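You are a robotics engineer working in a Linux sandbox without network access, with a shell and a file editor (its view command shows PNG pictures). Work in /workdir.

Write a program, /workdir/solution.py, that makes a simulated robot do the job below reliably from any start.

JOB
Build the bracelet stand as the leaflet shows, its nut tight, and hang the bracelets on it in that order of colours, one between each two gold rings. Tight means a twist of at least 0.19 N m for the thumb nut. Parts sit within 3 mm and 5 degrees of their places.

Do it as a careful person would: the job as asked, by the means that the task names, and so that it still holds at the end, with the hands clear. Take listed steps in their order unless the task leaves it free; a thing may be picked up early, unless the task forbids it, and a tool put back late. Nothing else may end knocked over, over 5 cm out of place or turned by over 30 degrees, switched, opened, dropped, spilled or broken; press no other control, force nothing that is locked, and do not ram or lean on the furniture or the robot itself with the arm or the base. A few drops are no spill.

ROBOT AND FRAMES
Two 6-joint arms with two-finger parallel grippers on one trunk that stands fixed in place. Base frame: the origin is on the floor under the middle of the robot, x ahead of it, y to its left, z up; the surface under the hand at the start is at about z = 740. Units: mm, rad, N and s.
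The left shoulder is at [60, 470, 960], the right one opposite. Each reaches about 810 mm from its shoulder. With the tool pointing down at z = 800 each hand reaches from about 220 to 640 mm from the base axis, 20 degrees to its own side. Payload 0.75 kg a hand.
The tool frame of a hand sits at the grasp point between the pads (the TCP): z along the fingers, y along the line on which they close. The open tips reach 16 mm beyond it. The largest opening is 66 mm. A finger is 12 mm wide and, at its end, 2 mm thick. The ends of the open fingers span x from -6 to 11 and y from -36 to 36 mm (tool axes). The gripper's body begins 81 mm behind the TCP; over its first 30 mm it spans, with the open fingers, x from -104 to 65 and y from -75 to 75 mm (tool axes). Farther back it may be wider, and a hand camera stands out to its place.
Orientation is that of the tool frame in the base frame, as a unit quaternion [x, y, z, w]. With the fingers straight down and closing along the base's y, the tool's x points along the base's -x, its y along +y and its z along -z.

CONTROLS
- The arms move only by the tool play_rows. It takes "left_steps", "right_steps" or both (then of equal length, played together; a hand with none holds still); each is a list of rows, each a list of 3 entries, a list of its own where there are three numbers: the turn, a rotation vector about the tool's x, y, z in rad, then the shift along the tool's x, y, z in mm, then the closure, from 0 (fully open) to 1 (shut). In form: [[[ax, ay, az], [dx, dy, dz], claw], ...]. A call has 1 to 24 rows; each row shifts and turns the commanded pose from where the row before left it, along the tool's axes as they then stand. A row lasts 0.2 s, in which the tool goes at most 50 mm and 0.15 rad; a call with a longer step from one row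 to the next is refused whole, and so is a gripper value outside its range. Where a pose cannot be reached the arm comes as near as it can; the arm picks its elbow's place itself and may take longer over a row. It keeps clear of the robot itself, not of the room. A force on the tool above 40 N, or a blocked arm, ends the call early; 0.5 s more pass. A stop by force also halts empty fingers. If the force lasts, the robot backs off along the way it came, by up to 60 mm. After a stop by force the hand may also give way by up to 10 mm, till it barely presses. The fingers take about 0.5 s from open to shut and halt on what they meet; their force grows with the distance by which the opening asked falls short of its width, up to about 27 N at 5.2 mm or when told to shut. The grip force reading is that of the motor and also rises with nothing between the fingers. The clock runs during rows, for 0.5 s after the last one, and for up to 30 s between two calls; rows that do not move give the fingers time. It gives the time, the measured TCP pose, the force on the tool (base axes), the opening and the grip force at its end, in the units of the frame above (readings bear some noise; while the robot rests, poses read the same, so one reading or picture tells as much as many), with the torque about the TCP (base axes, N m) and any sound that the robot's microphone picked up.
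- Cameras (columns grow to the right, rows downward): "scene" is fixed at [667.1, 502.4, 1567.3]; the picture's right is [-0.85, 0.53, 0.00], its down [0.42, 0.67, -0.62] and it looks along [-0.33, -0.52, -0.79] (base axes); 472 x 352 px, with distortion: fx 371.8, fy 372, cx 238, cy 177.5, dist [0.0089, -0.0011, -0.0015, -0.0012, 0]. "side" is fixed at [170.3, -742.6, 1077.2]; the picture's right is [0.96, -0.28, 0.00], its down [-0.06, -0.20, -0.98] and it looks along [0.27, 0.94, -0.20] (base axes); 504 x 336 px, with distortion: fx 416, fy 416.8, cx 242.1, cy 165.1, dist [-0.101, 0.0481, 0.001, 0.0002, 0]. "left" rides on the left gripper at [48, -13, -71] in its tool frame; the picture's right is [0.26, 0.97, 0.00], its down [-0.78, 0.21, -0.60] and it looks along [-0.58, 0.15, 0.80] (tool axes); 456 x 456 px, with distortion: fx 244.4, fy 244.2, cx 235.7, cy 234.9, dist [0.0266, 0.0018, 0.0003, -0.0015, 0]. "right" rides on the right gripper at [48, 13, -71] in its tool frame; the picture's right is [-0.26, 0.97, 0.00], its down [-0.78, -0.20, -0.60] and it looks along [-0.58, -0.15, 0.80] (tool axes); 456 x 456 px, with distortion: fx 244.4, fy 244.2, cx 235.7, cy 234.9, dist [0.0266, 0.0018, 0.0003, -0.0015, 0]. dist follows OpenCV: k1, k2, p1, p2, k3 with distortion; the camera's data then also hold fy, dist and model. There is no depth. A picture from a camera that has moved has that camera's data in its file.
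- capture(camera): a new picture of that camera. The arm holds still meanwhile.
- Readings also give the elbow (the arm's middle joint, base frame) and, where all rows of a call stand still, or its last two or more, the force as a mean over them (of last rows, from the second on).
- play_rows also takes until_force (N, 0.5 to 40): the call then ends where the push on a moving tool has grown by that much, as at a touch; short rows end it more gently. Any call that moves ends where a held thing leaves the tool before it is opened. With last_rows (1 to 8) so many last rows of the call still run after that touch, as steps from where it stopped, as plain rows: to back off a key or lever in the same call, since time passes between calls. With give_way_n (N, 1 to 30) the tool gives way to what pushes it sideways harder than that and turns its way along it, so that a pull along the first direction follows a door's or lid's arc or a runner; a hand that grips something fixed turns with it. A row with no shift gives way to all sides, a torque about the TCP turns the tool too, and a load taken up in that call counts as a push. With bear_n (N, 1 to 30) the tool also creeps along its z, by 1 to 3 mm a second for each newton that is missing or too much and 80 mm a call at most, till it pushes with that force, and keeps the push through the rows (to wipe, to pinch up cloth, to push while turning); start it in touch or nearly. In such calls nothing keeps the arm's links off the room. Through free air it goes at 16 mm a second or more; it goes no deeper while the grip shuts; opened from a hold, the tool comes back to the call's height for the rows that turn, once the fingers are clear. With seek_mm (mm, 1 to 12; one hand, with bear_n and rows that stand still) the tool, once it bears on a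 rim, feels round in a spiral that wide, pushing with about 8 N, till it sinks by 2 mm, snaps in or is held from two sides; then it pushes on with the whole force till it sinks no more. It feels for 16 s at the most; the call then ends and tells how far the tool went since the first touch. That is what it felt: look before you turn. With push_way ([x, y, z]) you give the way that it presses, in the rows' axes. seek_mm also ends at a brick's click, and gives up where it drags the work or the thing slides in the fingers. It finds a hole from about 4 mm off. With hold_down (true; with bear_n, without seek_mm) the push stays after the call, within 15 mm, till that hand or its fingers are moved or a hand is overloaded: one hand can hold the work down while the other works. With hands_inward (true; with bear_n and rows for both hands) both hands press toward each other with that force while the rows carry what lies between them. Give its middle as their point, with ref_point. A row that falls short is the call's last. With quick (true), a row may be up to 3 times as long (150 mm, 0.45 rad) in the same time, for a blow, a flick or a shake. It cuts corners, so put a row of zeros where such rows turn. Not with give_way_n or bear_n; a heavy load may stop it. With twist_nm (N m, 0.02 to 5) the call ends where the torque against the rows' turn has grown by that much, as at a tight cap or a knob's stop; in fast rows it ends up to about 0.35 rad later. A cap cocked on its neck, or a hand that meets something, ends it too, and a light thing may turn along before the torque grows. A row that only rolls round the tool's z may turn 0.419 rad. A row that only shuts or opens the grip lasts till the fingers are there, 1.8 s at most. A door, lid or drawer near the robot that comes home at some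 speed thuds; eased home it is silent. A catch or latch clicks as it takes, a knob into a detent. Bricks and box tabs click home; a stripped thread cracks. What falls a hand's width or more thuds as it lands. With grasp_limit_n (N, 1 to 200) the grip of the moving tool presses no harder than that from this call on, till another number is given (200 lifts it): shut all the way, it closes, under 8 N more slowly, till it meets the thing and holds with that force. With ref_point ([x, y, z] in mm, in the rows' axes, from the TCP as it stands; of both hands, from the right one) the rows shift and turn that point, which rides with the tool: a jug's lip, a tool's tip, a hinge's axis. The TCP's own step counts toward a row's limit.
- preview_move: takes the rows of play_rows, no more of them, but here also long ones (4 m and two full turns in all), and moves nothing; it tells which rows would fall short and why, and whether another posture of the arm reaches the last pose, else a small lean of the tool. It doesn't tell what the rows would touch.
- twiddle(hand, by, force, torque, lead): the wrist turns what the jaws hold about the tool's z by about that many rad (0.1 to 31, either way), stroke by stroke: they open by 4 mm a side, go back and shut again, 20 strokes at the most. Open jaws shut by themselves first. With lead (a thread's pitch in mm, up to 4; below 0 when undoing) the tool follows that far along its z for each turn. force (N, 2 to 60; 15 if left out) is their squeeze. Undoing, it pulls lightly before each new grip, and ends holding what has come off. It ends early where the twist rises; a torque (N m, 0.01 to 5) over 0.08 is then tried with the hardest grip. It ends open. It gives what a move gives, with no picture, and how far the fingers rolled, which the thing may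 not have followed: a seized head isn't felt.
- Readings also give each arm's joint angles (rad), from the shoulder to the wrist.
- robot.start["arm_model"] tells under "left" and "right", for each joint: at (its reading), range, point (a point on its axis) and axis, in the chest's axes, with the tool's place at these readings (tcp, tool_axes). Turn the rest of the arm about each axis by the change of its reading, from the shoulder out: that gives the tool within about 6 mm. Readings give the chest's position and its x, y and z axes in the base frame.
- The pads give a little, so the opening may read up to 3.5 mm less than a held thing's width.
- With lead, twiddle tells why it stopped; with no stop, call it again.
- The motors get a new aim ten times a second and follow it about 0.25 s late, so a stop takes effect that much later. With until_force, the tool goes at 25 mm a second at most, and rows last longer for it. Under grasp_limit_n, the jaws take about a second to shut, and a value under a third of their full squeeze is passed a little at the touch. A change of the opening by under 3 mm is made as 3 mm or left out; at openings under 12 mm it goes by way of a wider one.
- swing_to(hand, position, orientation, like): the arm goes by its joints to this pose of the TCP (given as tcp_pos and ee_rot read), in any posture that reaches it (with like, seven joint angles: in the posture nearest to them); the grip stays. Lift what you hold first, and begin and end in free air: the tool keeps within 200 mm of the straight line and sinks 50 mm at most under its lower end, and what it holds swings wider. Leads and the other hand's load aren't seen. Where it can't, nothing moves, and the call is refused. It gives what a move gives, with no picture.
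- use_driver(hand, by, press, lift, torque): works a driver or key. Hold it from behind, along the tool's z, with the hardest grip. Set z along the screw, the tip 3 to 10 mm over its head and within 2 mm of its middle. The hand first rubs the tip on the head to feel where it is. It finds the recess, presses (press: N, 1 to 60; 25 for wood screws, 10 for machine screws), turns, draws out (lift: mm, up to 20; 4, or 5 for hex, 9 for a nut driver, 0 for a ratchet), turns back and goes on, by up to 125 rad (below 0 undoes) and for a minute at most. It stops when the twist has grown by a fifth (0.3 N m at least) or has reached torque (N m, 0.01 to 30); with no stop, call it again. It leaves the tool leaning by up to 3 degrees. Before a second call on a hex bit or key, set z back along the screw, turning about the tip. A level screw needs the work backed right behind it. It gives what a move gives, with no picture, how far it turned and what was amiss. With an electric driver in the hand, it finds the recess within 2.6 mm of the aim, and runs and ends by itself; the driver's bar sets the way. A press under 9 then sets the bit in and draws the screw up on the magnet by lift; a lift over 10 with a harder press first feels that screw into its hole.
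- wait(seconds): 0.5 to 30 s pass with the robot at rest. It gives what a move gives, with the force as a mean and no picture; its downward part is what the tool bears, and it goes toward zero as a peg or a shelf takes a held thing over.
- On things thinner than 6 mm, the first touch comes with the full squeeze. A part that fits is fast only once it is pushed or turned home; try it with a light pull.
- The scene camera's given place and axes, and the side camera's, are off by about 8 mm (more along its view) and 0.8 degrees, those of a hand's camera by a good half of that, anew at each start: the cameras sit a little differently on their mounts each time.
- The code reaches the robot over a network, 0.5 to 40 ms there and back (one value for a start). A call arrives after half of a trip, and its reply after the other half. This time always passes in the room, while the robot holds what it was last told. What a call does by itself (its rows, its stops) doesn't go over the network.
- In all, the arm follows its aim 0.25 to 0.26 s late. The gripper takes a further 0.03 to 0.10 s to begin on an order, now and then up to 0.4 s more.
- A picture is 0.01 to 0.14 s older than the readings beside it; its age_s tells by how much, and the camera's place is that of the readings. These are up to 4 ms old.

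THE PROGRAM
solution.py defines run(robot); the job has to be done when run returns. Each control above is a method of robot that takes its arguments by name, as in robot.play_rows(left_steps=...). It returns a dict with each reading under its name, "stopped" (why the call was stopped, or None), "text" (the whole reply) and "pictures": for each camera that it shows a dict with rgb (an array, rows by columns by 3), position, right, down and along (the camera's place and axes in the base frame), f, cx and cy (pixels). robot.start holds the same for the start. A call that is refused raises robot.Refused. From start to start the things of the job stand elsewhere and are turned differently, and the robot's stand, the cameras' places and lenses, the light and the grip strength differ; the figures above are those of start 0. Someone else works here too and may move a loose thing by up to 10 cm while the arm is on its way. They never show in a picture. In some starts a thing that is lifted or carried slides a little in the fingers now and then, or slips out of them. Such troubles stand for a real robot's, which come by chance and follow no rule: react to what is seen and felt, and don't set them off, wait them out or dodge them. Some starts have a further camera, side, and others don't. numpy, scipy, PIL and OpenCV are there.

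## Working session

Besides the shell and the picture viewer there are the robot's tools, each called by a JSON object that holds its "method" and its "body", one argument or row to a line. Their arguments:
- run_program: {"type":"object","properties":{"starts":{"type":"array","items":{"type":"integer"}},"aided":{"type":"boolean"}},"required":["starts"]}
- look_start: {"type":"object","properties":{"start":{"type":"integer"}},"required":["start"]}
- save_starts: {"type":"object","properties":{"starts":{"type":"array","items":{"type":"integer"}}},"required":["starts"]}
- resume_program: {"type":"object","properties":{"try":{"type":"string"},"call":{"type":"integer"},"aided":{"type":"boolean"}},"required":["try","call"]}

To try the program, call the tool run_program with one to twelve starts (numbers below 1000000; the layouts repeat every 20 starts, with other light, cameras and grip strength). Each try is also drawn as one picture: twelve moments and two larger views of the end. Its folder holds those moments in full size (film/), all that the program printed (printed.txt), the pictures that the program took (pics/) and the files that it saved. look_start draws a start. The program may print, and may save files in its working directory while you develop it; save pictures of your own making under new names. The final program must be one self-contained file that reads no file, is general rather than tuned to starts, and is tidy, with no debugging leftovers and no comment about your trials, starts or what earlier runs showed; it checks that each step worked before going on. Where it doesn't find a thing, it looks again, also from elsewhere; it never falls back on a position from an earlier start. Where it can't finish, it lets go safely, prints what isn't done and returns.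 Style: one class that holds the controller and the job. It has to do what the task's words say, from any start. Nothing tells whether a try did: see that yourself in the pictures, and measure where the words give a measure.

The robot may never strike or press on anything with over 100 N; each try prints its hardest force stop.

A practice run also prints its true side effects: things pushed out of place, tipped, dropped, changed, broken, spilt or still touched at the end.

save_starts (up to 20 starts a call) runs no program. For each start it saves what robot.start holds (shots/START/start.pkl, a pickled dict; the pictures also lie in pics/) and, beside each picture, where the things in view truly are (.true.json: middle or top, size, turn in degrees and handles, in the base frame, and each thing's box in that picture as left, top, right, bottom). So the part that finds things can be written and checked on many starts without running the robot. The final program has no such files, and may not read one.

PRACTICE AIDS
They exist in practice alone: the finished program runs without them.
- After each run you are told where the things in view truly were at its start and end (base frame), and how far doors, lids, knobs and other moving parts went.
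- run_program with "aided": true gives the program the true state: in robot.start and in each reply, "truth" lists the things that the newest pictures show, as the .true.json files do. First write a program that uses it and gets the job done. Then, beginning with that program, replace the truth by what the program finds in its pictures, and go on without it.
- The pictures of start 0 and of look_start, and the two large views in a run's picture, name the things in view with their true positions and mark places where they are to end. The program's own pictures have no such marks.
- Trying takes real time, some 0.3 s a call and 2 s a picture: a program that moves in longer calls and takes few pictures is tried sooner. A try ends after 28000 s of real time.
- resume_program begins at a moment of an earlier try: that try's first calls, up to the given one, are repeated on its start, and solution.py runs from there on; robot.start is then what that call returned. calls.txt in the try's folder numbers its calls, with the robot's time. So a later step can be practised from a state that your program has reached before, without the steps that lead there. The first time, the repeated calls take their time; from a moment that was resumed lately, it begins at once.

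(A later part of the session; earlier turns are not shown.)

```bash
cd /workdir; cat src/c_core.py
```

```text
# ---------------------------------------------------------------- the job

# How far each joint rests from its aim (mrad): a steady part and its growth with the weight's
# torque, then the play that friction leaves to either side, and its growth.
JOINT_LAG = np.array([(0, 0, 2.2, 0), (-9, 2.2, 2.9, 1.4), (-1, 0, 3, 1.0),
                      (0, 0, 2.2, 0), (1, 0, 2.7, 0), (0, 0, 2, 0)]) / 1000
JOINT_LEVERS = np.array([600, 600, 450, 100, 200, 80])
NEUTRAL = np.array([0, 0, 0, 0, 0.6, 0])
SWAY = np.diag([1.2e-3, 1.2e-3, 1.5e-3, 2.5e-3, 2.5e-3, 2.5e-3]) ** 2
STRAIN = np.diag([2e-3, 2e-3, 3e-3, 8e-3, 8e-3, 6e-3]) ** 2



# Places on the board to look at: first those that cover it, then others in between.
SURVEYS = (((-10, 200), (-10, -200), (120, 200), (120, -200), (-140, 190), (-140, -190), (130, 0), (-100, -1)),
           ((60, 300), (60, -300), (-80, 310), (-80, -310), (60, 90), (60, -90), (170, 110), (170, -110),
            (170, 300), (170, -300), (-170, 60)))
FOOT_PLAY = spread((1.5, 1.5, 0.01), (0.01, 0.01, 1))
RACKED = spread((1.5, 1, 1), (3, 8, 2))
FLAT = np.diag([1, 1, 0.01, 0.01, 0.01, 1])
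DETOUR = 20
POST_PLAY = spread((0.4, 0.4, 0.3), (1, 1, 2))


class Mishap(Exception):
    """Something did not go as planned."""


class Lost(Mishap):
    """A thing is no longer where it was thought to be."""

    def __init__(self, name):
        super().__init__(f'the {name} is not where it was')
        self.name = name


class StandBuilder:
    """Holds the controller and the job."""

    def __init__(self, robot):
        self.robot, self.reading = robot, robot.start
        self.random = np.random.default_rng(1)
        self.value, self.parent, self.slot, self.shapes = {}, {}, {}, {}
        self.covariance = np.zeros((0, 0))
        self.aim, self.opening, self.lag, self.lag_doubt = {}, {}, {}, {}
        self.touching = dict.fromkeys(HANDS, False)
        self.seats, self.lying, self.done = {}, set(), []
        for hand in HANDS:
            self.aim[hand], self.opening[hand] = self.read_pose(hand), WIDEST
            self.lag[hand] = JOINT_LAG.copy()
            self.lag_doubt[hand] = np.tile(np.diag([3e-3, 5e-4, 1e-3, 3e-4]) ** 2, (6, 1, 1))
            self.add(hand + ' zero', np.zeros(6), np.diag(np.array([1.5, 1.5, 1.5, 3, 2.5, 2.5]) * DEG) ** 2)
            self.add(hand + ' sag', np.zeros(6), np.diag(np.array([.01, .2, .3, 1, 1, 1]) * DEG) ** 2)
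            self.add(hand + ' sway', np.zeros(6), SWAY)
            mount = inverse(self.read_pose(hand)) @ camera_pose(robot.start['pictures'][hand])
            self.add(hand + ' camera', mount, spread(4.5, 0.35), hand)
        self.add('scene camera', camera_pose(robot.start['pictures']['scene']), spread((8, 8, 14), 0.8))

    # ------------------------------------------------------------ where things are
    # One Kalman filter holds the errors of both arms' joints, the cameras' mounts and the pose of
    # every part, each in the axes of what carries it.

    def add(self, name, value, covariance, parent=None, thing=None):
        if name not in self.slot:
            self.slot[name] = slice(len(self.covariance), len(self.covariance) + 6)
            self.covariance = np.pad(self.covariance, (0, 6))
        slot = self.slot[name]
        self.covariance[slot], self.covariance[:, slot] = 0, 0
        self.covariance[slot, slot] = covariance
        self.value[name], self.parent[name] = value, parent
        if thing:
            self.shapes[name] = thing

    def read_pose(self, hand):
        return pose(self.reading[hand + '_tcp_pos'],
                    Rotation.from_quat(self.reading[hand + '_ee_rot']).as_matrix())

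    def read_joints(self, hand):
        return np.delete(self.reading[hand + '_joint angles'], 2) * JOINT_SIGNS[hand]

    def width(self, hand):
        return self.reading[hand + '_gripper_width']

    def joint_error(self, hand, q):
        return (self.value[hand + ' zero'] + self.value[hand + ' sway']
                + self.value[hand + ' sag'] * weight_torques(hand, q))

    def joints(self, hand):
        """The true joint angles, as far as they are known."""
        q = self.read_joints(hand)
        return q + self.joint_error(hand, q)

    def where(self, name):
        """The pose of a hand, a camera or a part in the base frame."""
        if name is None:
            return np.eye(4)
        if name in HANDS:
            return chain(name, self.joints(name))[0]
        return self.where(self.parent[name]) @ self.value[name]

    def sensitivity(self, name):
        """How the state moves a thing, as twists in the base frame."""
        if name in self.parent:
            twists = self.sensitivity(self.parent[name])
            twists[:, self.slot[name]] += adjoint(self.where(name))
            return twists
        twists = np.zeros((6, len(self.covariance)))
        if name in HANDS:
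            q = self.joints(name)
            _, axes, points = chain(name, q)
            screws = np.c_[np.cross(points, axes), axes].T
            twists[:, self.slot[name + ' zero']] = twists[:, self.slot[name + ' sway']] = screws
            twists[:, self.slot[name + ' sag']] = screws * weight_torques(name, q)
        return twists

    def relative(self, name, base):
        """The pose of a thing in the axes of base, and how the state moves it in its own axes."""
        at = self.where(name)
        return (inverse(self.where(base)) @ at,
                adjoint(inverse(at)) @ (self.sensitivity(name) - self.sensitivity(base)))

    def doubt(self, name, base):
        rows = self.relative(name, base)[1]
        return rows @ self.covariance @ rows.T

    def attach(self, name, parent):
        """From now on the thing moves with the parent."""
        step = np.eye(len(self.covariance))
        self.value[name], step[self.slot[name]] = self.relative(name, parent)
        self.covariance, self.parent[name] = step @ self.covariance @ step.T, parent
        self.lying.discard(name)

    def loosen(self, name, covariance):
        self.covariance[self.slot[name], self.slot[name]] += covariance

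    def fade(self, name, kept, rest, play):
        """Lets a thing stray round its rest, within its play."""
        slot, value = self.slot[name], self.value[name]
        self.value[name] = value * kept if rest is None else rest @ motion(between(rest, value) * kept)
        self.covariance[slot] *= kept
        self.covariance[:, slot] *= kept
        self.loosen(name, play * (1 - kept ** 2))

    def update(self, rows, information, gradient):
        shared = self.covariance @ rows.T
        gain = shared @ np.linalg.inv(np.eye(6) + information @ rows @ shared)
        self.covariance -= gain @ information @ shared.T
        self.covariance = (self.covariance + self.covariance.T) / 2
        change = gain @ gradient
        for name, slot in self.slot.items():
            value = self.value[name]
            self.value[name] = value + change[slot] if value.ndim == 1 else value @ motion(change[slot])

    def held(self, hand):
        return [name for name in self.shapes if self.parent[name] == hand]

    def arm(self, hand, q=None, opening=None):
        """The shapes of an arm with their poses: two fingers, the palm, the forearm."""
        tool, axes, points = chain(hand, self.joints(hand) if q is None else q)
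        half = (self.width(hand) if opening is None else opening) / 2
        forearm = pose(points[2], np.c_[np.cross(axes[2], axes[3]), axes[2], axes[3]])
        return [(FINGERS[sign], tool @ pose((0, sign * half, 0))) for sign in (1, -1)] + [
            (PALMS[hand], tool), (LINK, forearm)]

    # ------------------------------------------------------------ seeing

    def screen(self, name, camera, margin=0.3):
        """The solids that may hide a thing from a camera, grown a little where they are others."""
        placed = [(thing, self.where(other), -0.35 if other == name else margin)
                  for other, thing in self.shapes.items()]
        for hand in HANDS:
            own = hand == self.parent[camera]
            placed += [(thing, at, 0.7 if own else 2.) for thing, at in self.arm(hand)[:2 if own else 4]]
        return gather(placed)

    def visible_contour(self, picture, name, at, solids):
        """The contour points of a thing that the picture shows, if its pose in the camera is at."""
        eye = self.where(picture['camera'])[:3, 3]
        own = self.where(picture['camera']) @ at
        for spacing in (5, 2.5):
            points, tangents, line = contour(picture, self.shapes[name], inverse(at)[:3, 3], spacing)
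            keep = np.flatnonzero(in_view(picture, apply(at, points)))
            keep = keep[~hidden(eye, apply(own, points[keep]), solids)]
            if len(keep) > 50:
                break
        return points[keep], tangents[keep], line[keep]

    def fit(self, picture, name, slack):
        """Fits a thing to a picture, allowing for it to have moved by the slack."""
        camera = picture['camera']
        prior, rows = self.relative(name, camera)
        points, tangents, line = self.visible_contour(picture, name, prior, self.screen(name, camera))
        if len(points) < 15:
            return None
        covariance = rows @ self.covariance @ rows.T + slack + spread(0.5, 0.1)
        fits = []
        some = self.random.permutation(len(points))[:250]
        rough = rough_fits(picture, prior, covariance, points[some], tangents[some], self.random)
        for start in (prior, rough):
            own = self.value[name]
            self.value[name] = own @ inverse(prior) @ start
            seen = self.visible_contour(picture, name, start, self.screen(name, camera))
            self.value[name] = own
            if len(seen[0]) >= 15:
                fits.append(fine_fit(picture, start, prior, covariance, *seen))
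        return max(fits, key=lambda fit: fit.share - 0.03 * (fit is not fits[0]))

    def track(self, picture, name, slack=0):
        """Corrects the estimate by what a picture shows of a thing. Tells whether it is there,
        or None where the picture shows too little."""
        fit = self.fit(picture, name, slack)
        self.note_fit(picture, name, fit)
        if fit and fit.share > 0.42:
            self.take_in(picture, name, fit, slack)
            return True
        return False if fit and fit.points * (0.52 - fit.share) > 10 else None

    def take_in(self, picture, name, fit, slack=0):
        """Updates the estimate by a fit. If the fit surprises, the thing has moved by its slack.
        If that does not explain it either, it counts for less."""
        rows = self.relative(name, picture['camera'])[1]
        covariance = rows @ self.covariance @ rows.T
        noise = np.linalg.inv(fit.information + np.linalg.inv(spread(100, 100)))
        error, noise = noise @ fit.gradient, noise + lasting_doubt(fit.pose, fit.centre)

        def misfit(doubt):
            return error @ np.linalg.solve(doubt, error)

        def surprise(doubt):
            return misfit(doubt) + np.linalg.slogdet(doubt)[1]

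        fit.surprise = misfit(noise + covariance)
        if surprise(noise + covariance) - surprise(noise + covariance + slack) > 12:
            self.loosen(name, slack)
            covariance = covariance + slack
        fit.surprise2 = misfit(noise + covariance)
        while misfit(noise + covariance) > 20:
            noise = noise * 2
        information = np.linalg.inv(noise)
        self.update(rows, information, information @ error)

    def note_fit(self, picture, name, fit):
        pass

    def find_fingers(self, picture):
        """Tells from the fingers' edges how the camera sits on its hand."""
        hand = self.parent[picture['camera']]
        prior, rows = self.relative(hand, picture['camera'])
        covariance = rows @ self.covariance @ rows.T
        thing = SimpleNamespace(rods=[], beads=[], edges=np.concatenate(
            [FINGERS[sign].edges + (0, sign * self.width(hand) / 2, 0) for sign in (1, -1)]))
        points, tangents, line = contour(picture, thing, inverse(prior)[:3, 3], 6)
        keep = in_view(picture, apply(prior, points), 20)
        points, tangents, line = points[keep], tangents[keep], line[keep]
        fits = [fine_fit(picture, rough_fits(picture, prior, covariance, points, tangents, self.random),
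                         prior, covariance, points, tangents, line) for _ in range(3)]
        fit = max(fits, key=lambda fit: fit.share)
        self.note_fit(picture, 'fingers', fit)
        if fit.share > 0.6:
            self.update(rows, fit.information / 2, fit.gradient / 2)
        return fit.share > 0.6

    def capture(self, camera):
        return dict(self.robot.capture(camera=camera)['pictures'][camera], camera=camera + ' camera')

    def look(self, hand, *names, slack=1.):
        """Takes a picture and tracks the board, what stands of the stand, and the parts named, which
        may have moved by about slack (mm). Tells for each whether it was found."""
        self.picture = self.capture(hand)
        if self.track(self.picture, 'board') is False:
            self.shake_up(hand)
            if self.track(self.picture, 'board') is False:
                raise Lost('board')
        if self.track(self.picture, 'foot', FOOT_PLAY) is False:
            raise Lost('foot')
        slacks = {name: spread(slack, slack * 80 / SHAPES[name].size) * (FLAT if name in self.lying else 1)
                  for name in names}
        slacks = {**dict.fromkeys(self.seats, 0), **slacks}
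        return {name: self.track(self.picture, name, slack) for name, slack in slacks.items() if name in self.shapes}

    # ------------------------------------------------------------ moving

    def play(self, hand, rows, **options):
        before = self.read_joints(hand)
        self.reading = self.robot.play_rows(**{hand + '_steps': rows}, **options)
        kept = 0.95 * np.exp(-norm(self.read_joints(hand) - before) / 0.5)
        self.fade(hand + ' sway', kept, None, SWAY)
        self.loosen(hand + ' zero', SWAY * (1 - kept ** 2) * 0.02)
        for name, seat in self.seats.items():
            self.fade(name, 0.8, *seat)
        if self.reading['stopped']:
            self.aim[hand] = self.read_pose(hand)
            raise Mishap(self.reading['stopped'])
        if 'out of reach' in self.reading['text']:
            q = self.read_joints(hand)
            self.aim[hand] = chain(hand, q - (self.lag_terms(hand, q, np.zeros(6)) * self.lag[hand]).sum(1))[0]
            raise Mishap('the arm fell short')

    def shake_up(self, hand):
        """Allows for the joints' giving way under a push."""
        self.loosen(hand + ' sway', STRAIN)

    def lag_terms(self, hand, q, way):
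        torque = weight_torques(hand, q)
        return np.c_[np.ones(6), torque, -way, -way * abs(torque)]

    def follow(self, hand, path, free=True, **options):
        """Leads an arm along a path of true joint angles, aiming past the joints' sag and play.

        After a move in free air, it learns from where the arm came to rest."""
        q = start = self.read_joints(hand)
        aimed = joint_angles(hand, self.aim[hand])
        steady, back = ((self.lag_terms(hand, q, np.full(6, way)) * self.lag[hand]).sum(1) for way in (0, -1))
        way = np.zeros(6) if aimed is None else np.clip((steady + aimed - q) / (back - steady), -1, 1)
        rows, closure, aim = [], 1 - self.opening[hand] / WIDEST, self.aim[hand]
        for true in path:
            last, q = q, true - self.joint_error(hand, true)
            way = np.clip(way + (q - last) / 0.0015, -1, 1)
            terms = self.lag_terms(hand, q, way)
            aimed = q - (terms * self.lag[hand]).sum(1)
            goal = chain(hand, aimed)[0]
            step = between(aim, goal)
            for left in range(int(max(norm(step[:3]) / 48, norm(step[3:]) / 0.145)) + 1, 0, -1):
                step = between(aim, goal) / left
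                rows.append([step[3:].round(4).tolist(), step[:3].round(1).tolist(), closure])
                aim = aim @ motion(rows[-1][1] + rows[-1][0])
        rows += [[[0, 0, 0], [0, 0, 0], closure]] * 2
        for first in range(0, len(rows), 24):
            self.play(hand, rows[first:first + 24], **options)
        self.aim[hand] = aim
        error = self.read_joints(hand) - q
        if free and abs(error).max() < 0.06:
            self.learn_lag(hand, terms, error, abs(way) == 1, norm(q - start))
        if self.touching[hand] or not free:
            self.shake_up(hand)
        self.touching[hand] = not free
        return error

    def learn_lag(self, hand, terms, error, slid, distance):
        doubt = self.lag_doubt[hand]
        doubt[:, 0, 0] += 0.003 ** 2 * min(distance, 1) + 0.0004 ** 2
        shared = np.einsum('jab,jb->ja', doubt, terms)
        gain = shared * (slid / ((shared * terms).sum(1) + 0.0022 ** 2))[:, None]
        self.lag[hand] += gain * error[:, None]
        doubt -= gain[:, :, None] * shared[:, None, :]

    @staticmethod
    def eased(steps):
        """Shares of a way that start and end gently, none more than 1 / steps from the last."""
        count = int(np.ceil(steps * 1.3)) + 1
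        speed = np.minimum(np.sin(np.pi * (np.arange(count) + 0.5) / count), 0.6)
        return np.cumsum(speed) / speed.sum()

    def trace(self, hand, tools, **options):
        """Moves the tool through poses that lie close together, one to a row."""
        path = [self.joints(hand)]
        for start, goal in zip([self.where(hand)] + tools, tools):
            parts = int(abs(reaching(hand, goal) - path[-1]).max() / 0.3) + 1
            path += [reaching(hand, start @ motion(between(start, goal) * (k + 1) / parts)) for k in range(parts)]
        if abs(np.diff(path, axis=0)).max() > 1:
            raise Mishap('a joint is at its limit')
        return self.follow(hand, path[1:], **options)

    def move(self, hand, *goals, step=10., **options):
        """Moves the tool on straight lines through poses."""
        tools = []
        for start, goal in zip((self.where(hand),) + goals, goals):
            way = between(start, goal)
            tools += [start @ motion(way * share)
                      for share in self.eased(max(norm(way[:3]), 250 * norm(way[3:])) / step)]
        return self.trace(hand, tools, **options)

    def set_opening(self, hand, opening, **options):
        self.opening[hand] = opening
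        self.play(hand, [[[0, 0, 0], [0, 0, 0], 1 - opening / WIDEST]] * 3, **options)

    def obstacles(self, hand, but=(), postures=(None,)):
        """The solids that an arm and its load have to keep clear of, with the other arm as it
        stands or in the given postures."""
        other = OTHER[hand]
        placed = [(thing, self.where(name), 0) for name, thing in self.shapes.items()
                  if self.parent[name] not in HANDS and name not in but]
        for q in postures:
            parts = self.arm(other, q)
            placed += [(thing, at, 3) for thing, at in parts]
            placed += [(self.shapes[name], parts[2][1] @ self.value[name], 0)
                       for name in self.held(other) if name not in but]
        return gather(placed + [(SURROUNDINGS, self.site, 0), (TRUNK, np.eye(4), 0)])

    def gaps(self, hand, q, solids, opening=None):
        """How far each finger, the palm and the forearm keep from the solids, at the joint angles q."""
        return np.array([gap(apply(at, thing.points), solids) for thing, at in self.arm(hand, q, opening)])

    def room(self, hand, q, solids):
        """How far an arm at the joint angles q, with its load, keeps from the solids."""
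        loads = [gap(apply(chain(hand, q)[0] @ self.value[name], self.shapes[name].points), solids)
                 for name in self.held(hand)]
        return min(loads + list(self.gaps(hand, q, solids)))

    def route(self, hand, nodes, solids, margin):
        """The shortest free way in joint space from the first posture to the second, by way of others."""
        rooms = [self.room(hand, q, solids) for q in nodes[:2]]
        lengths = norm((np.array(nodes)[:, None] - nodes) * JOINT_LEVERS, axis=2)
        costs, checked = lengths + 60, set()

        def clear(a, b):
            for share in self.random.permutation(np.linspace(0, 1, int(lengths[a, b] / 18) + 2)):
                ends = [rooms[k] - 2 + 0.1 * lengths[a, b] * far
                        for k, far in ((a, share), (b, 1 - share)) if k < 2]
                if self.room(hand, nodes[a] + share * (nodes[b] - nodes[a]), solids) < min([margin] + ends):
                    return False
            return True

        while True:
            previous = dijkstra(costs, indices=1, return_predecessors=True)[1]
            if previous[0] < 0:
                return None
            legs = [(0, previous[0])]
            while legs[-1][1] != 1:
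                legs.append((legs[-1][1], previous[legs[-1][1]]))
            blocked = next((leg for leg in legs if leg not in checked and not clear(*leg)), None)
            if blocked is None:
                return [nodes[a] + share * (nodes[b] - nodes[a]) for a, b in legs
                        for share in self.eased(lengths[a, b] / 38)]
            checked.update(legs[:legs.index(blocked)])
            costs[blocked] = costs[blocked[::-1]] = np.inf

    def travel(self, hand, goal):
        """Takes the tool to a pose through free air, round what is in the way."""
        solids, ends = self.obstacles(hand), (self.where(hand), goal)
        nodes = [self.joints(hand), reaching(hand, goal)]
        stops = [raised(end @ pose((0, 0, -back)), up) for end in ends
                 for back, up in ((50, 0), (0, 50), (70, 70), (160, 40), (60, 160), (160, 160))]
        stops += [pose((x, y * SIDE[hand], z), tool_axes(-20 * SIDE[hand], 35)) for x, y, z in
                  ((330, 330, 1080), (350, 160, 1090), (480, 280, 1080), (300, 200, 950))]
        for margin in (16, 14, 10, 6):
            postures = (joint_angles(hand, stop) for stop in stops)
            nodes += [q for q in postures if q is not None and self.room(hand, q, solids) > margin]
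            path = self.route(hand, nodes, solids, margin)
            if path:
                return self.follow(hand, path)
            stops = [end @ motion(self.random.normal(size=6) * (size, size, size, .2, .2, .2))
                     for end in ends for size in np.linspace(20, 120, 20)]
        raise Mishap('there is no free way')

    def park(self, hand):
        rest = pose((300, 340 * SIDE[hand], 1060), tool_axes(-20 * SIDE[hand], 25))
        if norm(between(self.where(hand), rest)) > 20:
            self.travel(hand, rest)

    def viewpoint(self, hand, target, heading, dip, distance, but=(), others=()):
        """A free tool pose from which the hand's camera sees the target points, if there is one.

        The line of sight should run toward heading and down by dip, in degrees. The other hand may
        go on to the poses others, of which the first is the one to be watched."""
        other, mount = OTHER[hand], self.value[hand + ' camera']
        postures = [joint_angles(other, tool) for tool in others] + [self.joints(other)]
        solids = self.obstacles(hand, postures=postures)
        screen = [(thing, self.where(name), -1.) for name, thing in self.shapes.items() if name not in but]
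        screen += [(thing, at, 0) for thing, at in self.arm(other, postures[0])[2:]]
        picture, centre = self.robot.start['pictures'][hand], np.mean(target, axis=0)
        options = product((0, -12, 12, -25, 25, -45, 45), (0, 10, -10, 22), (1, 1.2, 1.45, 1.8),
                          (8, 16, 24, 46, 58), (0, -20, 20))
        for dh, dd, far, off, sideways in sorted(options, key=lambda o: (
                abs(o[0]) + abs(o[1]) + 50 * o[2] + abs(o[4]) / 2 + abs(o[3] - 16) / 8)):
            sight = tool_axes(heading + dh, 90 - dip - dd)
            axes = sight @ turn(-sideways * DEG, 0, 0) @ turn(0, off * DEG, 0)
            eye = centre - sight[:, 2] * distance * far
            tool = pose(eye - axes @ mount[:3, 3], axes)
            q = joint_angles(hand, tool)
            if q is None or q[4] < 0.25 or stretch(hand, tool) > 596 \
                    or not in_view(picture, apply(inverse(tool @ mount), target), 15).all():
                continue
            fingers = [(thing, at, 4) for thing, at in self.arm(hand, q)[:2]]
            if not hidden(eye, target, gather(screen + fingers)).any() and self.room(hand, q, solids) > 18:
                return tool
        return None

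    def view(self, hand, *sight, **options):
        """Takes a hand to a viewpoint. Tells whether there is one."""
        if not self.held(hand) and self.opening[hand] < WIDEST:
            self.set_opening(hand, WIDEST)
        tool = self.viewpoint(hand, *sight, **options)
        if tool is not None:
            self.travel(hand, tool)
        return tool is not None
```

```bash
cd /workdir; cat src/d_find.py src/e_hands.py
```

```text
    # ------------------------------------------------------------ finding

    def discover(self, picture, name, parent, guesses, least):
        """Tries a thing at each guess, a pose with its covariance, and keeps the best fit, if its
        share is above least. If there is none, nothing changes."""
        before = dict(self.value), dict(self.parent), dict(self.slot), dict(self.shapes), self.covariance.copy()
        fits = []
        for guess in guesses:
            self.add(name, *guess, parent, SHAPES[name])
            fits.append((guess, self.fit(picture, name, 0)))
        self.value, self.parent, self.slot, self.shapes, self.covariance = before
        self.dbg = sorted([(round(float(f.share * f.count ** 0.3),2),round(float(f.share),2),round(f.count),g[0][:3,3].round().tolist()) for g,f in fits if f])[::-1]
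        fits = [(guess, fit) for guess, fit in fits if fit and fit.share > least and fit.count > 16]
        if fits:
            (guess, doubt), fit = max(fits, key=lambda pair: pair[1].share * pair[1].count ** 0.3)
            self.add(name, guess, 4 * doubt, parent, SHAPES[name])
            self.take_in(picture, name, fit)
            self.track(picture, name)
            self.say('FOUND', name, self.P(name, parent), self.dbg[:2])
        return bool(fits)

    def find_base(self, name, near):
        """Looks for the board or the foot near a pose, with the scene camera."""
        doubt = spread((35, 35, 1), (0.05, 0.05, 3)) if name == 'board' else spread((20, 20, 0.2), (0.1, 0.1, 10))
        steps = range(-100, 101, 50 if name == 'board' else 33)
        for yaws in ((0,), (-10, 10), (-30, 30), (-20, 20, -55, 55)):
            guesses = [(near @ pose((x, y, 0)) @ spun(yaw), doubt) for x, y, yaw in product(steps, steps, yaws)]
            if self.discover(self.capture('scene'), name, self.parent.get(name), guesses, 0.55):
                return
            for hand in HANDS:
                if 'board' in self.shapes and not any(map(self.progress, self.held(hand))):
                    self.park(hand)
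        raise Mishap(f'the {name} is nowhere to be seen')

    def gold_spots(self, picture, name):
        """The places on and round the board where a picture shows gold that is nothing known."""
        x, y = np.mgrid[-200:220:3., -420:420:3.]
        camera = self.where(picture['camera'])
        places = apply(self.where('board'), np.stack([x, y, np.interp(board_edge(x, y), (0, 25), (13, 1))], -1))
        seen = apply(inverse(camera), places)
        gold = pick(goldness(picture).astype(np.float32), project(picture, seen)) * in_view(picture, seen)
        some = gold > 0.1
        solids = self.screen(name, picture['camera'], margin=3)
        gold[some] *= ~hidden(camera[:3, 3], places[some], solids)
        gold[abs(board_edge(x, y)) < 7] *= 0.5
        gold = cv2.GaussianBlur(gold, (0, 0), 3.5)
        peaks = np.argwhere((gold == cv2.dilate(gold, np.ones((9, 9)))) & (gold > 0.12))
        return [(x[i, j], y[i, j]) for i, j in sorted(peaks, key=lambda ij: -gold[tuple(ij)])[:4]]

    def spot(self, picture, name):
        """Looks for the sleeve or the nut in a picture."""
        self.shapes.pop(name, None)
        half, yaws = (16, range(0, 90, 18)) if name == 'sleeve' else (11, [0])
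        guesses = [guess for x, y in self.gold_spots(picture, name) for guess in resting_poses(x, y, half, yaws)]
        found = self.discover(picture, name, 'board', guesses, 0.45)
        self.lying.discard(name)
        if found and self.value[name][2, 2] > np.cos(2 * DEG):
            self.lying.add(name)
        return found

    def scan(self, x, y):
        """Looks down on a place on the board with the nearer hand. Tells whether that can be done."""
        hand = 'left' if y >= 0 else 'right'
        target = apply(self.where('board'), corners(around(x, 55), around(y, 90), (30, 30))[::2])
        if abs(y) < 120:
            self.park(OTHER[hand])
        if not self.view(hand, target, -15 * SIDE[hand], 70, 260, but=self.shapes):
            return False
        self.look(hand)
        return True

    def search(self, name):
        """Looks for a loose part, first round its last place, then all over the board."""
        self.shapes.pop(name, None)
        last = self.relative(name, 'board')[0][:2, 3] if name in self.value else np.zeros(2)
        for places in ([last], *SURVEYS):
            for place in sorted(places, key=lambda xy: norm(xy - last)):
                if self.scan(*place) and self.spot(self.picture, name):
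                    return
        raise Mishap(f'the {name} is nowhere to be seen')

    def inspect(self, name):
        """Takes a closer look at how a small part lies."""
        place = self.where(name)[:3, 3]
        hand = 'left' if self.value[name][1, 3] > -40 else 'right'
        self.park(OTHER[hand])
        if self.view(hand, place + corners(14, 14, (8, 8)), -30 * SIDE[hand], 55, 150, but=(name,)):
            self.look(hand)
            if not self.spot(self.picture, name):
                self.search(name)

    def slot_colour(self, y):
        """The colour of the bracelet in a slot, as the latest picture shows it, or None."""
        camera = self.where(self.picture['camera'])
        ring = circle(RING_RADIUS, 1, 0, 60)
        beads = apply(self.where('board'), ring[ring[:, 2] > 5] + (RACK_X, y, RING_HEIGHT))
        seen = apply(inverse(camera), beads)
        clear = in_view(self.picture, seen) & ~hidden(camera[:3, 3], beads, self.screen(None, self.picture['camera']))
        if clear.sum() < 12:
            return None
        return np.median(pick(self.picture['rgb'], project(self.picture, seen[None, clear]))[0], axis=0)

    def survey(self):
        """Finds the board and everything on it, and gets to know the arms on the way."""
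        for hand in HANDS:
            self.find_fingers(dict(self.robot.start['pictures'][hand], camera=hand + ' camera'))
        self.find_base('board', pose((490, 40, 740 - TABLE)))
        self.site = self.where('board')
        for name, place in ON_BOARD.items():
            self.add(name, pose(place), spread((1, 1, 0.2), (0.3, 0.3, 1)), 'board', SHAPES[name])
        for name, y in zip(BAYS, SLOTS):
            self.add(name, pose((RACK_X, y, RING_HEIGHT)), RACKED, 'board', SHAPES[name])
        for hand in HANDS:
            self.park(hand)
            self.look(hand)
        for name in BAYS:
            self.shapes.pop(name)
        colours = {y: [] for y in SLOTS}
        for count, place in enumerate(SURVEYS[0] + SURVEYS[1]):
            missing = [name for name in ('sleeve', 'nut') if name not in self.shapes]
            if count >= 4 and not missing and all(colours.values()):
                break
            if self.scan(*place):
                for name in missing:
                    self.spot(self.picture, name)
                for y, seen in colours.items():
                    seen += [colour for colour in [self.slot_colour(y)] if colour is not None]
        self.site = self.where('board')
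        if not all(colours.values()):
            raise Mishap('the bracelets cannot all be seen')
        hues = np.array([hue(np.median(colours[y], axis=0)) for y in SLOTS])
        self.say('HUES', hues.round())
        misfit = abs((hues[:, None] - list(HUES.values()) + 180) % 360 - 180)
        for y, index in zip(SLOTS, linear_sum_assignment(misfit ** 2)[1]):
            name = list(HUES)[index]
            self.add(name, pose((RACK_X, y, RING_HEIGHT)), RACKED, 'board', SHAPES[name])

    # ------------------------------------------------------------ choosing how to hold

    def merit(self, hand, tools, opening, solids):
        """Rates tool poses by the room and the reach that they leave. Below 5 it gets tight."""
        postures = [joint_angles(hand, tool) for tool in tools]
        if any(q is None for q in postures) or abs(np.diff(postures, axis=0)).max(initial=0) > 3:
            return -np.inf
        worst = 16.
        for tool, q in zip(tools, postures):
            worst = min(worst, 606 - stretch(hand, tool),
                        6 + 60 * np.minimum(q - JOINT_LOW, JOINT_HIGH - q).min(),
                        *self.gaps(hand, q, solids, opening) * (2.2, 2.2, 1, 1))
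            if worst < -2:
                return -np.inf
        slant = np.arccos(-tools[0][2, 2]) / DEG
        return worst + 2 * min(worst - 5, 0) - abs(slant - 55) / 15 - abs(postures[0] - NEUTRAL)[3:].sum() / 3

    def best_turn(self, hand, name, tool, width):
        """How a part held with the tool so is best turned on its course: the merit and the turn."""
        base, solids = self.where(ONTO[name]), self.obstacles(hand, but=(name,), postures=())
        turns = [(0, symmetry) for symmetry in SYMMETRIES[name]]
        if name in BAYS:
            turns += [(abs(yaw), spun(yaw) @ symmetry) for yaw in (-6 * SIDE[hand], -12 * SIDE[hand])
                      for symmetry in SYMMETRIES[name]]

        def rate(turned):
            tools = [base @ at @ turned @ tool for at in COURSES[name]]
            return self.merit(hand, tools + [tools[-1] @ pose((0, 0, -45))], width + 10, solids)

        return max(((rate(turned) - cost, turned) for cost, turned in turns), key=itemgetter(0))

    def best_taking(self, name, at, prospects, lift=45):
        """The best way to take a part that is at a pose: its merit, the hand and the hold.

        The prospects give each hand's and hold's merit for what comes after."""
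        best = (-np.inf, None, None)
        for hand, after in prospects.items():
            solids = self.obstacles(hand, but=(name,), postures=() if lift else (None,))
            for (way, prospect), symmetry in product(zip(HOLDS[name], after), SYMMETRIES[name]):
                tool = at @ symmetry @ way.tool
                if max(prospect, 16 - DETOUR) - way.cost > best[0]:
                    merit = self.merit(hand, [tool, tool @ pose((0, 0, -26)), tool @ pose((0, 0, -55)),
                                              raised(tool, lift)], way.opening, solids)
                    merit = max(min(merit, prospect) + merit / 10, merit - DETOUR) - way.cost
                    if merit > best[0]:
                        best = merit, hand, SimpleNamespace(**{**vars(way), 'tool': symmetry @ way.tool})
        return best

    def prospects(self, name, hands=HANDS):
        return {hand: [self.best_turn(hand, name, way.tool, way.width)[0] for way in HOLDS[name]] for hand in hands}

    # ------------------------------------------------------------ taking and placing

    def tool_for(self, name, at):
        """The tool pose that brings a held part to a pose."""
        return at @ inverse(self.value[name])

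    def offset(self, name, at):
        """How far a part's origin is from that of a pose on its course."""
        return self.relative(name, ONTO[name])[0][:3, 3] - at[:3, 3]

    def progress(self, name):
        """The number of the next pose on a part's course, once it is on its mate. Before that, 0."""
        course = COURSES[name]
        mouth = MOUTHS[name][0] if name in MOUTHS else 2
        along = unit(course[1][:3, 3] - course[0][:3, 3])
        beyond = self.offset(name, course[mouth])
        if beyond @ along < 2 or norm(np.cross(beyond, along)) > (12 if name in BAYS else 4):
            return 0
        return min(sum(self.offset(name, at) @ along > 0 for at in course), len(course) - 2 if name in BAYS else len(course) - 1)

    def watch(self, *names, slack=0.5):
        """Looks with both hands."""
        return [self.look(hand, *names, slack=slack) for hand in HANDS]

    def close_in(self, hand, name, goal):
        """Corrects by sight till the tool is at the pose that the function goal gives."""
        for _ in range(3):
            self.look(hand, name)
            if norm(between(self.where(hand), goal())[:3]) < 1.5:
                return
            self.move(hand, goal(), step=3)

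    def take(self, hand, name, way):
        """Brings the fingers round a part, shuts them and checks that they hold it."""
        def ready(distance=0):
            return self.where(name) @ way.tool @ pose((0, 0, -distance))

        self.set_opening(hand, way.opening)
        self.travel(hand, ready(55))
        for distance in (26, 0):
            if self.look(hand, name, slack=3 if distance else 1)[name] is False:
                raise Lost(name)
            if self.merit(hand, [ready(), ready(26)], way.opening, self.obstacles(hand, but=(name,))) < -25:
                raise Mishap(f'there is no room to take the {name}')
            self.move(hand, ready(distance + 24), ready(distance), step=8 if distance else 5)
        self.close_in(hand, name, ready)
        self.set_opening(hand, 0)
        if not way.width - 5 < self.width(hand) < way.width + 2:
            raise Mishap(f'the fingers missed the {name}')
        self.shake_up(hand)
        self.touching[hand] = True
        self.attach(name, hand)
        self.loosen(name, spread(1, 160 / SHAPES[name].size))
        self.look(hand, name)

    def release(self, hand, name, onto):
        self.attach(name, onto)
        self.set_opening(hand, min(self.width(hand) + 20, WIDEST))
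        self.shake_up(hand)
        self.loosen(name, spread(1, 120 / SHAPES[name].size))

    def withdraw(self, hand):
        """Draws a hand back along its fingers, as far as the joints allow."""
        goals = [self.where(hand) @ pose((0, 0, -distance)) for distance in (45, 35, 25, 15)]
        self.move(hand, next((goal for goal in goals if joint_angles(hand, goal) is not None), goals[-1]), step=8)

    def pick_up(self, name):
        lift = 0.1 if self.progress(name) else 45
        if name in ('sleeve', 'nut') and self.parent[name] == 'board':
            self.inspect(name)
        merit, hand, way = self.best_taking(name, self.where(name), self.prospects(name), lift)
        if hand is None:
            raise Mishap(f'the {name} lies where no hand can take it')
        self.say('PICK', name, hand, round(merit, 1), (self.where(name) @ way.tool)[:3, 2] * 10, self.P(name, 'board'))
        self.park(OTHER[hand])
        self.take(hand, name, way)
        self.move(hand, raised(self.where(hand), lift), step=5)
        self.look(hand, name, slack=3)

    def hand_over(self, name):
        giver = self.parent[name]
        taker = OTHER[giver]
        self.travel(giver, pose((370, 45 * SIDE[giver], 1040), tool_axes(-90 * SIDE[giver], 65)))
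        self.look(giver, name, slack=3)
        merit, _, way = self.best_taking(name, self.where(name), self.prospects(name, [taker]), lift=0)
        if way is None:
            raise Mishap(f'the {name} cannot be handed over')
        self.say('OVER', name, round(merit, 1), (self.where(name) @ way.tool)[:3, 2] * 10)
        self.take(taker, name, way)
        self.set_opening(giver, way.opening)
        self.withdraw(giver)
        self.park(giver)
        self.look(taker, name, slack=3)

    def put_down(self, name):
        """Lays a part where it can be taken again in a way that suits its course."""
        hand, prospects, board = self.parent[name], self.prospects(name), self.where('board')
        solids, options = self.obstacles(hand, but=(name,), postures=()), []
        places = [pose((x, y, 8)) for x, y in product(range(-120, 121, 15), range(-270, 271, 15))
                  if gap(apply(board, circle(25, 2, 16, 8) + (x, y, 0)), solids) > 10]
        for index in self.random.permutation(len(places) * 12):
            at = board @ places[index // 12] @ spun(30 * index)
            tool = self.tool_for(name, at)
            if self.merit(hand, [tool, raised(tool, 30), tool @ pose((0, 0, -45))], self.width(hand) + 20, solids) > 2:
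                options.append((self.best_taking(name, at, prospects)[0], inverse(board) @ at))
                if options[-1][0] > 7 - len(options) / 8:
                    break
        best = max(options, key=itemgetter(0), default=(0, None))
        if best[1] is None:
            raise Mishap(f'there is no place to lay the {name}')
        self.say('PUT', name, best[0], best[1][:3, 3])
        self.travel(hand, self.tool_for(name, board @ raised(best[1], 30)))
        for height in (8, 0):
            self.look(hand, name)
            self.move(hand, self.tool_for(name, self.where('board') @ raised(best[1], height)), step=4, free=height > 0)
        self.release(hand, name, 'board')
        self.withdraw(hand)
        self.look(hand, name, slack=3)

    def fetch(self, name):
        """Gets a part into a hand that can bring it to its place.

        Gives that hand, and a function that tells the tool's pose for a pose on the part's course."""
        for least in (0, -4, -8, -8):
            if self.parent[name] not in HANDS:
                self.pick_up(name)
            hand = self.parent[name]
            if self.progress(name):
                now = self.relative(name, ONTO[name])[0]
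                merit, turned = 1, min(SYMMETRIES[name], key=lambda spin: norm(between(spin, now)[3:]))
            else:
                merit, turned = self.best_turn(hand, name, inverse(self.value[name]), self.width(hand))
            self.say('TURN', name, hand, round(merit, 1), 'width', self.width(hand))
            if merit > least:
                return hand, lambda at: self.tool_for(name, self.where(ONTO[name]) @ at @ turned)
            if name in BAYS:
                self.hand_over(name)
            else:
                self.put_down(name)
        raise Mishap(f'no hand can bring the {name} to its place')
```

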